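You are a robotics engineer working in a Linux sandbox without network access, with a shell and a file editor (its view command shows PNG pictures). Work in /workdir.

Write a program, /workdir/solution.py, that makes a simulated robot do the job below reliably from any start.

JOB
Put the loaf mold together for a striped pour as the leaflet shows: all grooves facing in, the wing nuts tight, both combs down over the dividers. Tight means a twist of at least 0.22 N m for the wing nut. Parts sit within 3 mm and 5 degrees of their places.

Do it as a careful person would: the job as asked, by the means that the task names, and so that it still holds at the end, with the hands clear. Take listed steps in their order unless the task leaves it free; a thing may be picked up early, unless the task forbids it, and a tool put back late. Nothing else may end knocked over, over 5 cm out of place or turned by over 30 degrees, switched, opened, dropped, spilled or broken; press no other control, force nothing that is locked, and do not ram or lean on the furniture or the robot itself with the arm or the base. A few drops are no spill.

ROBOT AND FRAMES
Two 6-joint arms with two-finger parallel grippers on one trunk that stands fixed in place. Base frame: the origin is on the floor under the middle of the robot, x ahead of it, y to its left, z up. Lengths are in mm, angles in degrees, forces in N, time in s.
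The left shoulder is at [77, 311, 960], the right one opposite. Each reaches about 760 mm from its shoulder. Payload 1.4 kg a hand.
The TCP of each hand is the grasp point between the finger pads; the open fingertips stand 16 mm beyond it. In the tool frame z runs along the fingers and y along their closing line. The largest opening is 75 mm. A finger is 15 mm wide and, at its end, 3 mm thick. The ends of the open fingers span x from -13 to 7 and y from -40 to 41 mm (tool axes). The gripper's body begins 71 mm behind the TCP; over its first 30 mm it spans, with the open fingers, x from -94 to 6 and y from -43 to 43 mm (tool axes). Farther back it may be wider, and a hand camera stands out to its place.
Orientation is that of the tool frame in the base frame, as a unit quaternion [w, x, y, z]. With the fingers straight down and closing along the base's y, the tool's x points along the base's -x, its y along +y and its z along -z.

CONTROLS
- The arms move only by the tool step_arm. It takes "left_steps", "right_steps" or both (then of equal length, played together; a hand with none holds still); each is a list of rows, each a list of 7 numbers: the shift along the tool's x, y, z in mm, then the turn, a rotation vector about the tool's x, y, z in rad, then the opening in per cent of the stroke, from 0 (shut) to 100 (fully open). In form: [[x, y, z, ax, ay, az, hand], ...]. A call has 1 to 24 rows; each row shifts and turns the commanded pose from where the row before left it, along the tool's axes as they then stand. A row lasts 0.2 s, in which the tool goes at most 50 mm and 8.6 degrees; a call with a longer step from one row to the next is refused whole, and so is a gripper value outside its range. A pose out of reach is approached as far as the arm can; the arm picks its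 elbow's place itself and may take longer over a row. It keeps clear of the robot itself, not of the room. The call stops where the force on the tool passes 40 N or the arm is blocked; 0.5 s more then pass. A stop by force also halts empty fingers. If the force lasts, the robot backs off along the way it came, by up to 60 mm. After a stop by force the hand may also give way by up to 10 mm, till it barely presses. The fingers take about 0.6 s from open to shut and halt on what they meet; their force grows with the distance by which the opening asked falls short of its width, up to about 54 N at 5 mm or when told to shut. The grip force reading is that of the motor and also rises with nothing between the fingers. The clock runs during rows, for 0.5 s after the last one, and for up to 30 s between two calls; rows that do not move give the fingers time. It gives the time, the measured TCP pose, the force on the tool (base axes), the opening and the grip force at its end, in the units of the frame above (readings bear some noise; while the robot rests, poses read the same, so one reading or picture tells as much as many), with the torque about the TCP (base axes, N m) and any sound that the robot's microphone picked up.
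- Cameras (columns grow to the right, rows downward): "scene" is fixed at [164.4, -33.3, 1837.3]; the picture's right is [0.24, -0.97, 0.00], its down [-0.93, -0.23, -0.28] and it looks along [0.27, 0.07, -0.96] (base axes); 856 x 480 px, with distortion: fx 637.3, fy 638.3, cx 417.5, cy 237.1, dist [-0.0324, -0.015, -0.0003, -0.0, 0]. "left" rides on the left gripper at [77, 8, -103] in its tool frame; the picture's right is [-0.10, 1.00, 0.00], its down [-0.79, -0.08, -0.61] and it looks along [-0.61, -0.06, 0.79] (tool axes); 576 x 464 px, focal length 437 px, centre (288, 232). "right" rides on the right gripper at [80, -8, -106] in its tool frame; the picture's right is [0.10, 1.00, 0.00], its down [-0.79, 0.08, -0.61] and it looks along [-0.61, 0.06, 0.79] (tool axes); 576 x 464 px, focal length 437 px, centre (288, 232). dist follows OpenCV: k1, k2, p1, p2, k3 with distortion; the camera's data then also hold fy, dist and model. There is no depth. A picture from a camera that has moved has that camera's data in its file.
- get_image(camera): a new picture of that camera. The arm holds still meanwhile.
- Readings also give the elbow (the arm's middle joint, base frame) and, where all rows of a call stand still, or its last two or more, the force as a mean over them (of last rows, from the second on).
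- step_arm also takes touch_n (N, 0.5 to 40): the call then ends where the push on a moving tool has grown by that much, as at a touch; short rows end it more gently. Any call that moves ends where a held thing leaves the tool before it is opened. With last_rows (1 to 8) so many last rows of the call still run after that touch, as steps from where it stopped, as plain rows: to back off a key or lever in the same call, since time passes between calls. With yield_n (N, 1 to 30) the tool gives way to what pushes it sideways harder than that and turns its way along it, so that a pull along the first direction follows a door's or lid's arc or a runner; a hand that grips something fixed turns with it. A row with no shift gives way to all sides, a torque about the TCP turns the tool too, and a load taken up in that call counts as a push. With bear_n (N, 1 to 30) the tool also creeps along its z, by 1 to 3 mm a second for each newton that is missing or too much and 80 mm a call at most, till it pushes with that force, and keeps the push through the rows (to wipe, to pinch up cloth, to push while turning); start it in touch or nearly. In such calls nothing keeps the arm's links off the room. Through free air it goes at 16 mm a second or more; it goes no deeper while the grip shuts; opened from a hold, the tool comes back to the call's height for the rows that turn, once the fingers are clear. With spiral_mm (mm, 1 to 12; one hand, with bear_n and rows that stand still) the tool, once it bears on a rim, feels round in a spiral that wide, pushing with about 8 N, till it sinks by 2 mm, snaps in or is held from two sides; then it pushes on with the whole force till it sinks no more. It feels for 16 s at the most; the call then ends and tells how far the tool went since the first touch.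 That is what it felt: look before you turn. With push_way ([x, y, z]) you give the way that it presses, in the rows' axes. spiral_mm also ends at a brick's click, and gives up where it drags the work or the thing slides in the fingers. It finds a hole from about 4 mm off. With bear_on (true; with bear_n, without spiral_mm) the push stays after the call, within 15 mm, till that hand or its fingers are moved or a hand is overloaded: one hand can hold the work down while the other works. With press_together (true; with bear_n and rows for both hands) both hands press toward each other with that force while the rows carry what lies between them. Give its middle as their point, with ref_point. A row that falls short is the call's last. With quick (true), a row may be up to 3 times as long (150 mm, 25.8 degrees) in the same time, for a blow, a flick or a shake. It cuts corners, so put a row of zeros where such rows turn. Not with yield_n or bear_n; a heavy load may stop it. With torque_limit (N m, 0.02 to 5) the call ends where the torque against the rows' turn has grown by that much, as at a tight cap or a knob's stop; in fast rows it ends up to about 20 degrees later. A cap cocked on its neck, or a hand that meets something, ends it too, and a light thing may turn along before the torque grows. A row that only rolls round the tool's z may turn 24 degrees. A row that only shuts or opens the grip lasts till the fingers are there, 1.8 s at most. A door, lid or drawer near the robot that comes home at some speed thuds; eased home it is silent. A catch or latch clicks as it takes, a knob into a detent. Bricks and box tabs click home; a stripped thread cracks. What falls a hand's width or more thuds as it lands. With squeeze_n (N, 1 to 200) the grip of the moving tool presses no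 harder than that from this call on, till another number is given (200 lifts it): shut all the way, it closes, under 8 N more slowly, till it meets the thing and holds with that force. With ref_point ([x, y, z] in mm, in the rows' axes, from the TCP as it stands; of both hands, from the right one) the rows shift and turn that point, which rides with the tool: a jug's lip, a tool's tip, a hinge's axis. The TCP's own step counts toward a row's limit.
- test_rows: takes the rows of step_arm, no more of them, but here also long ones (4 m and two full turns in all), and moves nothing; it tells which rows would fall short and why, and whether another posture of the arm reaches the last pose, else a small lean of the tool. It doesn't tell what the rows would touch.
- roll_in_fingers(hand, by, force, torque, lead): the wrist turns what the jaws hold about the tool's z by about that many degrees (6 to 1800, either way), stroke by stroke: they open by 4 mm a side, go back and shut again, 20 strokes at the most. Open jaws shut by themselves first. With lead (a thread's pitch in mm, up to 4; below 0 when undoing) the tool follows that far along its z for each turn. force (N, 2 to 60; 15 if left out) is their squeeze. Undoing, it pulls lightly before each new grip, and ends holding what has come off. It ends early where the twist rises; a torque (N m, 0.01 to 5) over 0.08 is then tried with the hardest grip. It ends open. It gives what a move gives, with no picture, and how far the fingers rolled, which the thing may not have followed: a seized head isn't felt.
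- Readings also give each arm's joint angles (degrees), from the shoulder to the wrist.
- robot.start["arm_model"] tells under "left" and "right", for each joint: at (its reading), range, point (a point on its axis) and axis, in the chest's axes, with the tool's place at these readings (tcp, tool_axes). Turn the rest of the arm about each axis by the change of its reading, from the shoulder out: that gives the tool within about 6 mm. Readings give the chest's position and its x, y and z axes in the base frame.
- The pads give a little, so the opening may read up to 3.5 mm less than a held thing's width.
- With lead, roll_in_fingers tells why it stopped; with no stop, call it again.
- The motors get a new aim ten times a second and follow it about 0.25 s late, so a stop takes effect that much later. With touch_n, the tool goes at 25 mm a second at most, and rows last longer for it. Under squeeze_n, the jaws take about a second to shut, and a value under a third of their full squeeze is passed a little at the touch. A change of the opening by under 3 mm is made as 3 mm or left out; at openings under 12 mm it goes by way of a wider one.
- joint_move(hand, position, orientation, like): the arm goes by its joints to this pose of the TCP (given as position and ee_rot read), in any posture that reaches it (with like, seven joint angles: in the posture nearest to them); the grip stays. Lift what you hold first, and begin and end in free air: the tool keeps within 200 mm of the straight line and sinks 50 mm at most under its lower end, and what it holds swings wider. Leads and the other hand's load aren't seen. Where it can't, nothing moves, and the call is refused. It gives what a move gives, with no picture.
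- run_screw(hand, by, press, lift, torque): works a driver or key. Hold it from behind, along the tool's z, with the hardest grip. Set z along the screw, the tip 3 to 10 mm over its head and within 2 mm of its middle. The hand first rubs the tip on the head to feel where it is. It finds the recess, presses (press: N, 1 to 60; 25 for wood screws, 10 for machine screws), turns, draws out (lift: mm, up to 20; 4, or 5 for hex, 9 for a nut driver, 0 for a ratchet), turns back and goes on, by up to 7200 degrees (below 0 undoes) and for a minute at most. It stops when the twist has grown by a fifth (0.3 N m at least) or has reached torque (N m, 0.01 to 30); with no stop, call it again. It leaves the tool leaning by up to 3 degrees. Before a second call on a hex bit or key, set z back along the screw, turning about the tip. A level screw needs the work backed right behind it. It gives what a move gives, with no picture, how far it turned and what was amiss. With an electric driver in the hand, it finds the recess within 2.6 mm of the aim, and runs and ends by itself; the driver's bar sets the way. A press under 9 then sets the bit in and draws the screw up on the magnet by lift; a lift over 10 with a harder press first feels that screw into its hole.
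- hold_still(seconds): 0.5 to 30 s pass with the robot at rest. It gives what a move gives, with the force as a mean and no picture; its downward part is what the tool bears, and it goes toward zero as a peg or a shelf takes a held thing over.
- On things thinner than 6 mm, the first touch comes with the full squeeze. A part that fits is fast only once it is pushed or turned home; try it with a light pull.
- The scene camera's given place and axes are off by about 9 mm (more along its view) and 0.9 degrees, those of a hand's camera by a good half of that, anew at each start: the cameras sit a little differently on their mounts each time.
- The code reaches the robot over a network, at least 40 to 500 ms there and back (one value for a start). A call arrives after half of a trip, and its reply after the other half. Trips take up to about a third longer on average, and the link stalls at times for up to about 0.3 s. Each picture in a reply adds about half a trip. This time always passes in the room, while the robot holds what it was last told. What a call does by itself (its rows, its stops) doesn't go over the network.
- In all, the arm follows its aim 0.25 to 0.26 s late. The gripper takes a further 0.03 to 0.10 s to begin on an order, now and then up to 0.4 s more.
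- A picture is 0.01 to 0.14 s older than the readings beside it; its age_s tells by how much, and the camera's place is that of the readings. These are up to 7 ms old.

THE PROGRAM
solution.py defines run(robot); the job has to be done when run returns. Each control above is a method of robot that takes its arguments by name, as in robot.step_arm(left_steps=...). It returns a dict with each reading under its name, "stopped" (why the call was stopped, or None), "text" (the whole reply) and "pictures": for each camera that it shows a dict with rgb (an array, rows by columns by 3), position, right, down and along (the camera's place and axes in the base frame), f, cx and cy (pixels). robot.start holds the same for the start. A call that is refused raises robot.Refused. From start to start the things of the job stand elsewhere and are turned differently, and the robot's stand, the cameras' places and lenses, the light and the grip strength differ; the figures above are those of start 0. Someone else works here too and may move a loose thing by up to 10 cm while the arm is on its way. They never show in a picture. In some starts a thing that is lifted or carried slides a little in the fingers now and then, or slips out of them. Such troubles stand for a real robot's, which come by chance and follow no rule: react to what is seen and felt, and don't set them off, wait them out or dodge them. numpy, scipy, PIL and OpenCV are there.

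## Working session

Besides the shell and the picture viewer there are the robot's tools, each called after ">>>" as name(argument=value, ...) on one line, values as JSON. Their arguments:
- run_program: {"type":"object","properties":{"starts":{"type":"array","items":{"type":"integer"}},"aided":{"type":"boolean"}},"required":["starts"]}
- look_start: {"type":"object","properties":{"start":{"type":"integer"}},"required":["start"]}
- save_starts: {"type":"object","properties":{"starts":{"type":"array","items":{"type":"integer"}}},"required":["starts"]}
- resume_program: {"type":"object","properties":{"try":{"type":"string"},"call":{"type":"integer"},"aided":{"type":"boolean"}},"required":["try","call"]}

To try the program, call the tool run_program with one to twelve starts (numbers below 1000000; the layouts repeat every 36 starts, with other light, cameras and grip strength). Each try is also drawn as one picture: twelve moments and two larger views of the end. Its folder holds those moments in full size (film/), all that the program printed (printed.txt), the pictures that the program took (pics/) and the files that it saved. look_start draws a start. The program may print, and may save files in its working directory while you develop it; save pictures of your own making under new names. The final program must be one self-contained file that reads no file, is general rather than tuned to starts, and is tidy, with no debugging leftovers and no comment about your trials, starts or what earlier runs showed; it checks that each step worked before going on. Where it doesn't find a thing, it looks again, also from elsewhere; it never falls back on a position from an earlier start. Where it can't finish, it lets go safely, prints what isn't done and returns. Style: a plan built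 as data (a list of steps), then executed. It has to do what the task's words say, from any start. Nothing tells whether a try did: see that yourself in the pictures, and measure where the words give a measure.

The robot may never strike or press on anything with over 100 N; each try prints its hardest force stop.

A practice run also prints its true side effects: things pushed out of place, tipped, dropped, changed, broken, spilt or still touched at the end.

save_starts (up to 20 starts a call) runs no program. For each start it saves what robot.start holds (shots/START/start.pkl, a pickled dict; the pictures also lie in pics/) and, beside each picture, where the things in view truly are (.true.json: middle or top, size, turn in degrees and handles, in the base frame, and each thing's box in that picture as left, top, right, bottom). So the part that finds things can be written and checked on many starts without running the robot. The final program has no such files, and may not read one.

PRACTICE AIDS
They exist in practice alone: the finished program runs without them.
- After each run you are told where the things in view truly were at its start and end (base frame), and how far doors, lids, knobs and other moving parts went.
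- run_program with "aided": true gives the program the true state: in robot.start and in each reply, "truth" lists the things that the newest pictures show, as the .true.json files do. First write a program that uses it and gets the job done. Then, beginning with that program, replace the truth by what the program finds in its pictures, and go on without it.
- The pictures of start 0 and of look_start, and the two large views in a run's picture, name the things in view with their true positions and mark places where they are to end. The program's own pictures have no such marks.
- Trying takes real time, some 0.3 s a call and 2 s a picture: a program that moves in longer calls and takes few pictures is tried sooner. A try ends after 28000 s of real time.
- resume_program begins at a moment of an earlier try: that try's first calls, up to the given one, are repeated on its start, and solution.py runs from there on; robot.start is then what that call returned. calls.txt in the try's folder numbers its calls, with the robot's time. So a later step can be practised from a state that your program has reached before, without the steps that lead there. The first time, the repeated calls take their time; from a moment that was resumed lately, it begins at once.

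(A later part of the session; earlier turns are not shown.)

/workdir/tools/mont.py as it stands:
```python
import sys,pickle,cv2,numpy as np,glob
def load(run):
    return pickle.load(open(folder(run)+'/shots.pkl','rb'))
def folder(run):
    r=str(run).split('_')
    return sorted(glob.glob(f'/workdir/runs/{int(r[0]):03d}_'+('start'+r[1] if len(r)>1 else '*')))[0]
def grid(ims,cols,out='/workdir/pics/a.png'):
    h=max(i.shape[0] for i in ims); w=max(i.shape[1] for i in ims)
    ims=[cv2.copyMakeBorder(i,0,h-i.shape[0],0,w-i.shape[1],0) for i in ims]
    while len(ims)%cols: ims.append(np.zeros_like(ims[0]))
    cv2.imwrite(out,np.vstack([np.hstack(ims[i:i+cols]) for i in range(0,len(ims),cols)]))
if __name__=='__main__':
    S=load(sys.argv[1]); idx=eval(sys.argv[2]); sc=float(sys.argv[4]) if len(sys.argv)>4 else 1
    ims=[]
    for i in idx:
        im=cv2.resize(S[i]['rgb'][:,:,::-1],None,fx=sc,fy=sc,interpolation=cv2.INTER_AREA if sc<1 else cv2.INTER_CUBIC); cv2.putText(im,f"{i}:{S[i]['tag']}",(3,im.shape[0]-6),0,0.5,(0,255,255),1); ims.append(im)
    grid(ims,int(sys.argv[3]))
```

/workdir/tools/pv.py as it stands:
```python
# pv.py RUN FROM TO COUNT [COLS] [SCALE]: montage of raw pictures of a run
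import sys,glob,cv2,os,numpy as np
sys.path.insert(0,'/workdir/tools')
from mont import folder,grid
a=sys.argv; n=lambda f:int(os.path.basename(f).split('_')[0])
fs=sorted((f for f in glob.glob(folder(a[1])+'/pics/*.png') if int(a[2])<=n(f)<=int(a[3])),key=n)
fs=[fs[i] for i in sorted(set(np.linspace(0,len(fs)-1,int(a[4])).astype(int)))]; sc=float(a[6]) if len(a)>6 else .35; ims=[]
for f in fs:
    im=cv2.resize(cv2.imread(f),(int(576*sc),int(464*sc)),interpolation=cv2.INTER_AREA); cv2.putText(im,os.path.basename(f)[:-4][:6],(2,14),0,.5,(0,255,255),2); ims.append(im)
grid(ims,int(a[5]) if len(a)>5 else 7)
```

View /workdir/pics/a.png

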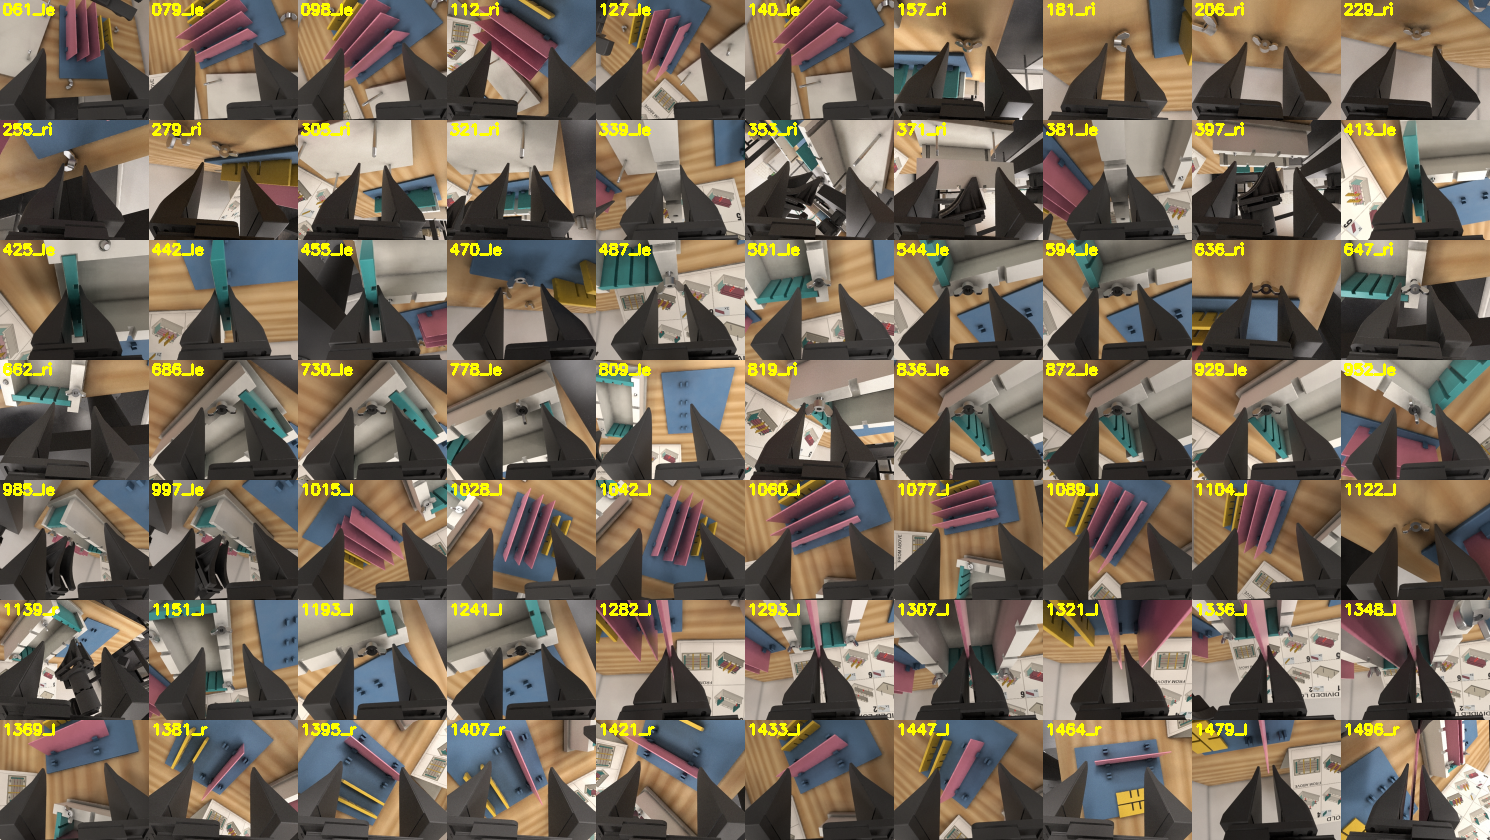

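```bash
cd /workdir && python tools/pv.py 46_366 1310 1385 24 6 0.42 && cp pics/a.png pics/a1.png && python tools/pv.py 46_366 1440 1830 36 9 0.3 && cp pics/a.png pics/a2.png && python tools/pv.py 46_366 955 1020 18 6 0.42
```

```text
(no output)
```

View /workdir/pics/a1.png

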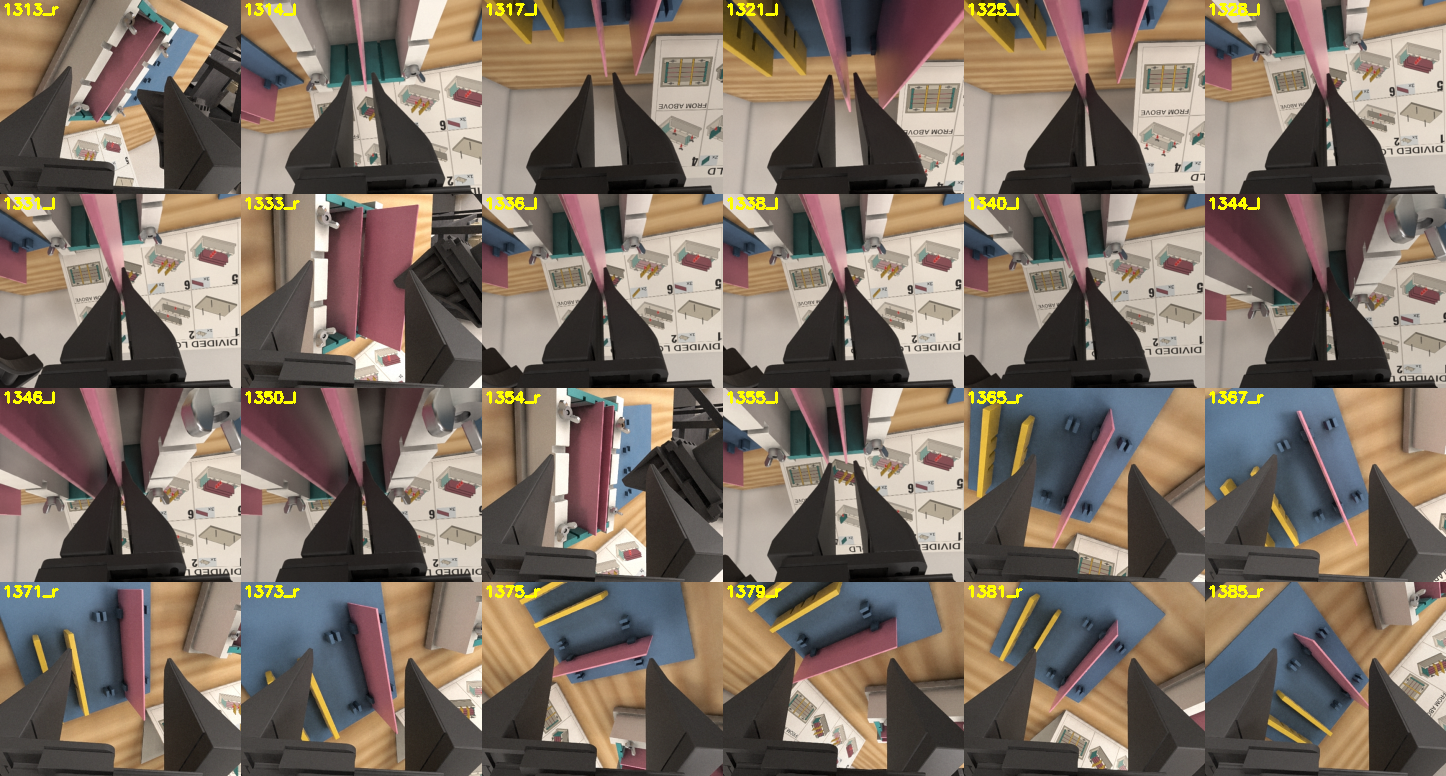

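View /workdir/pics/a2.png

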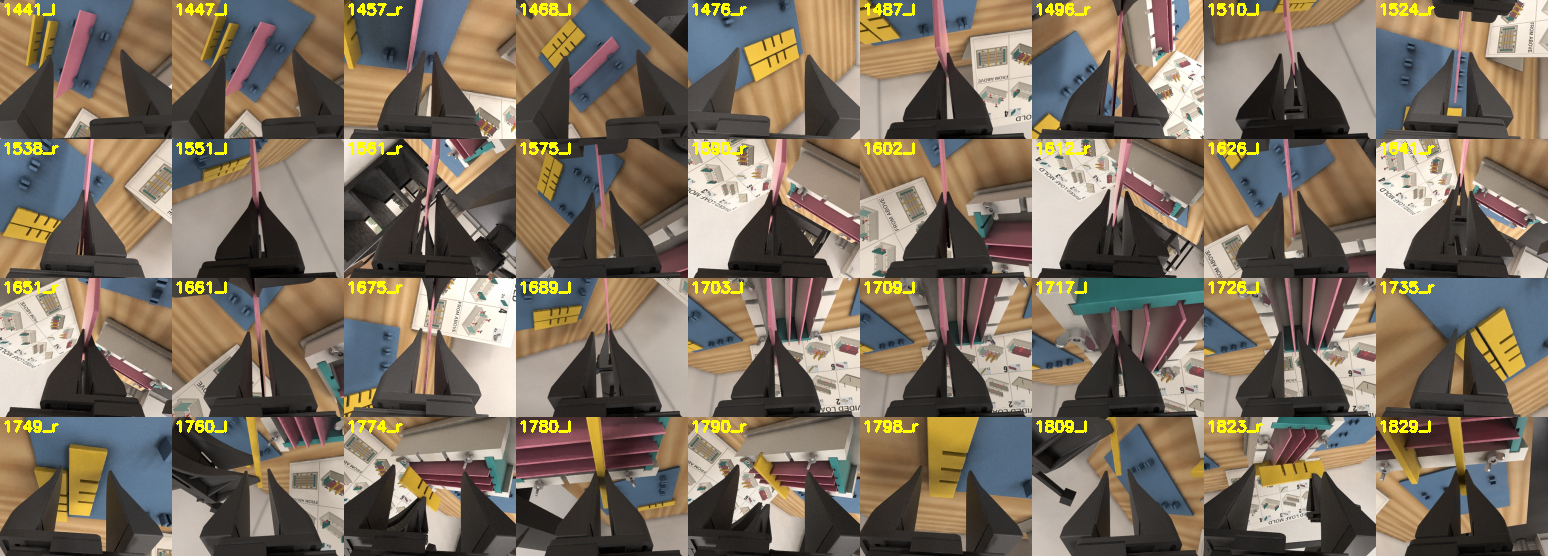

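View /workdir/pics/a.png

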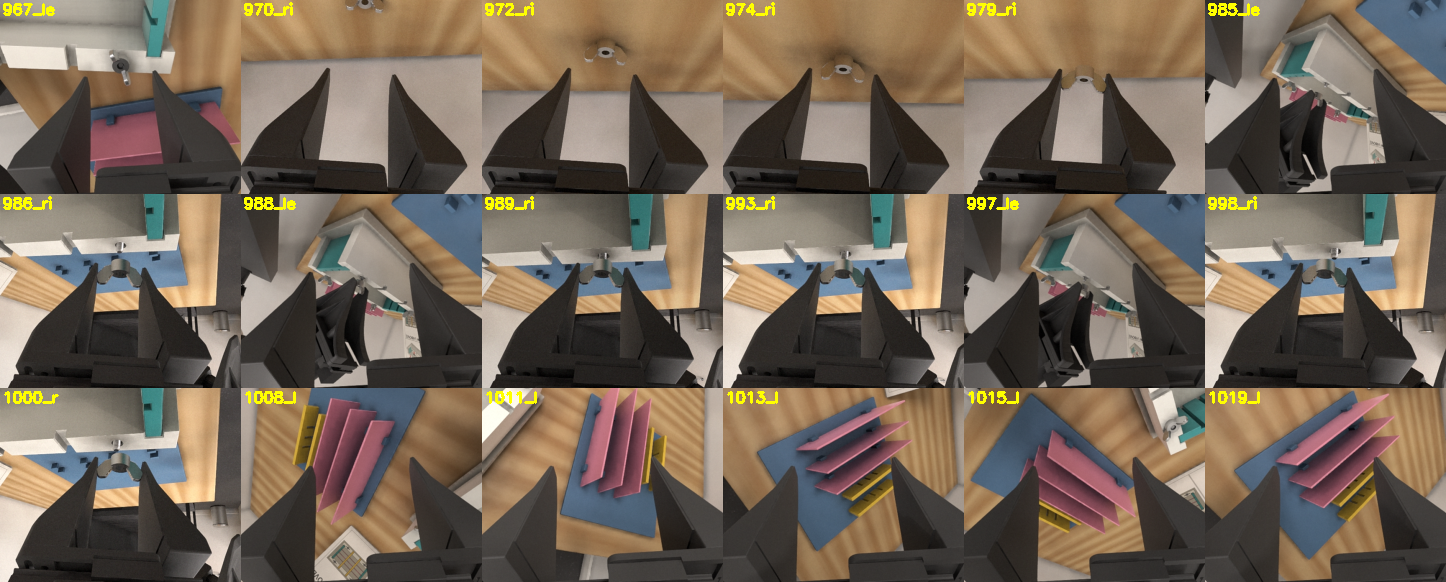

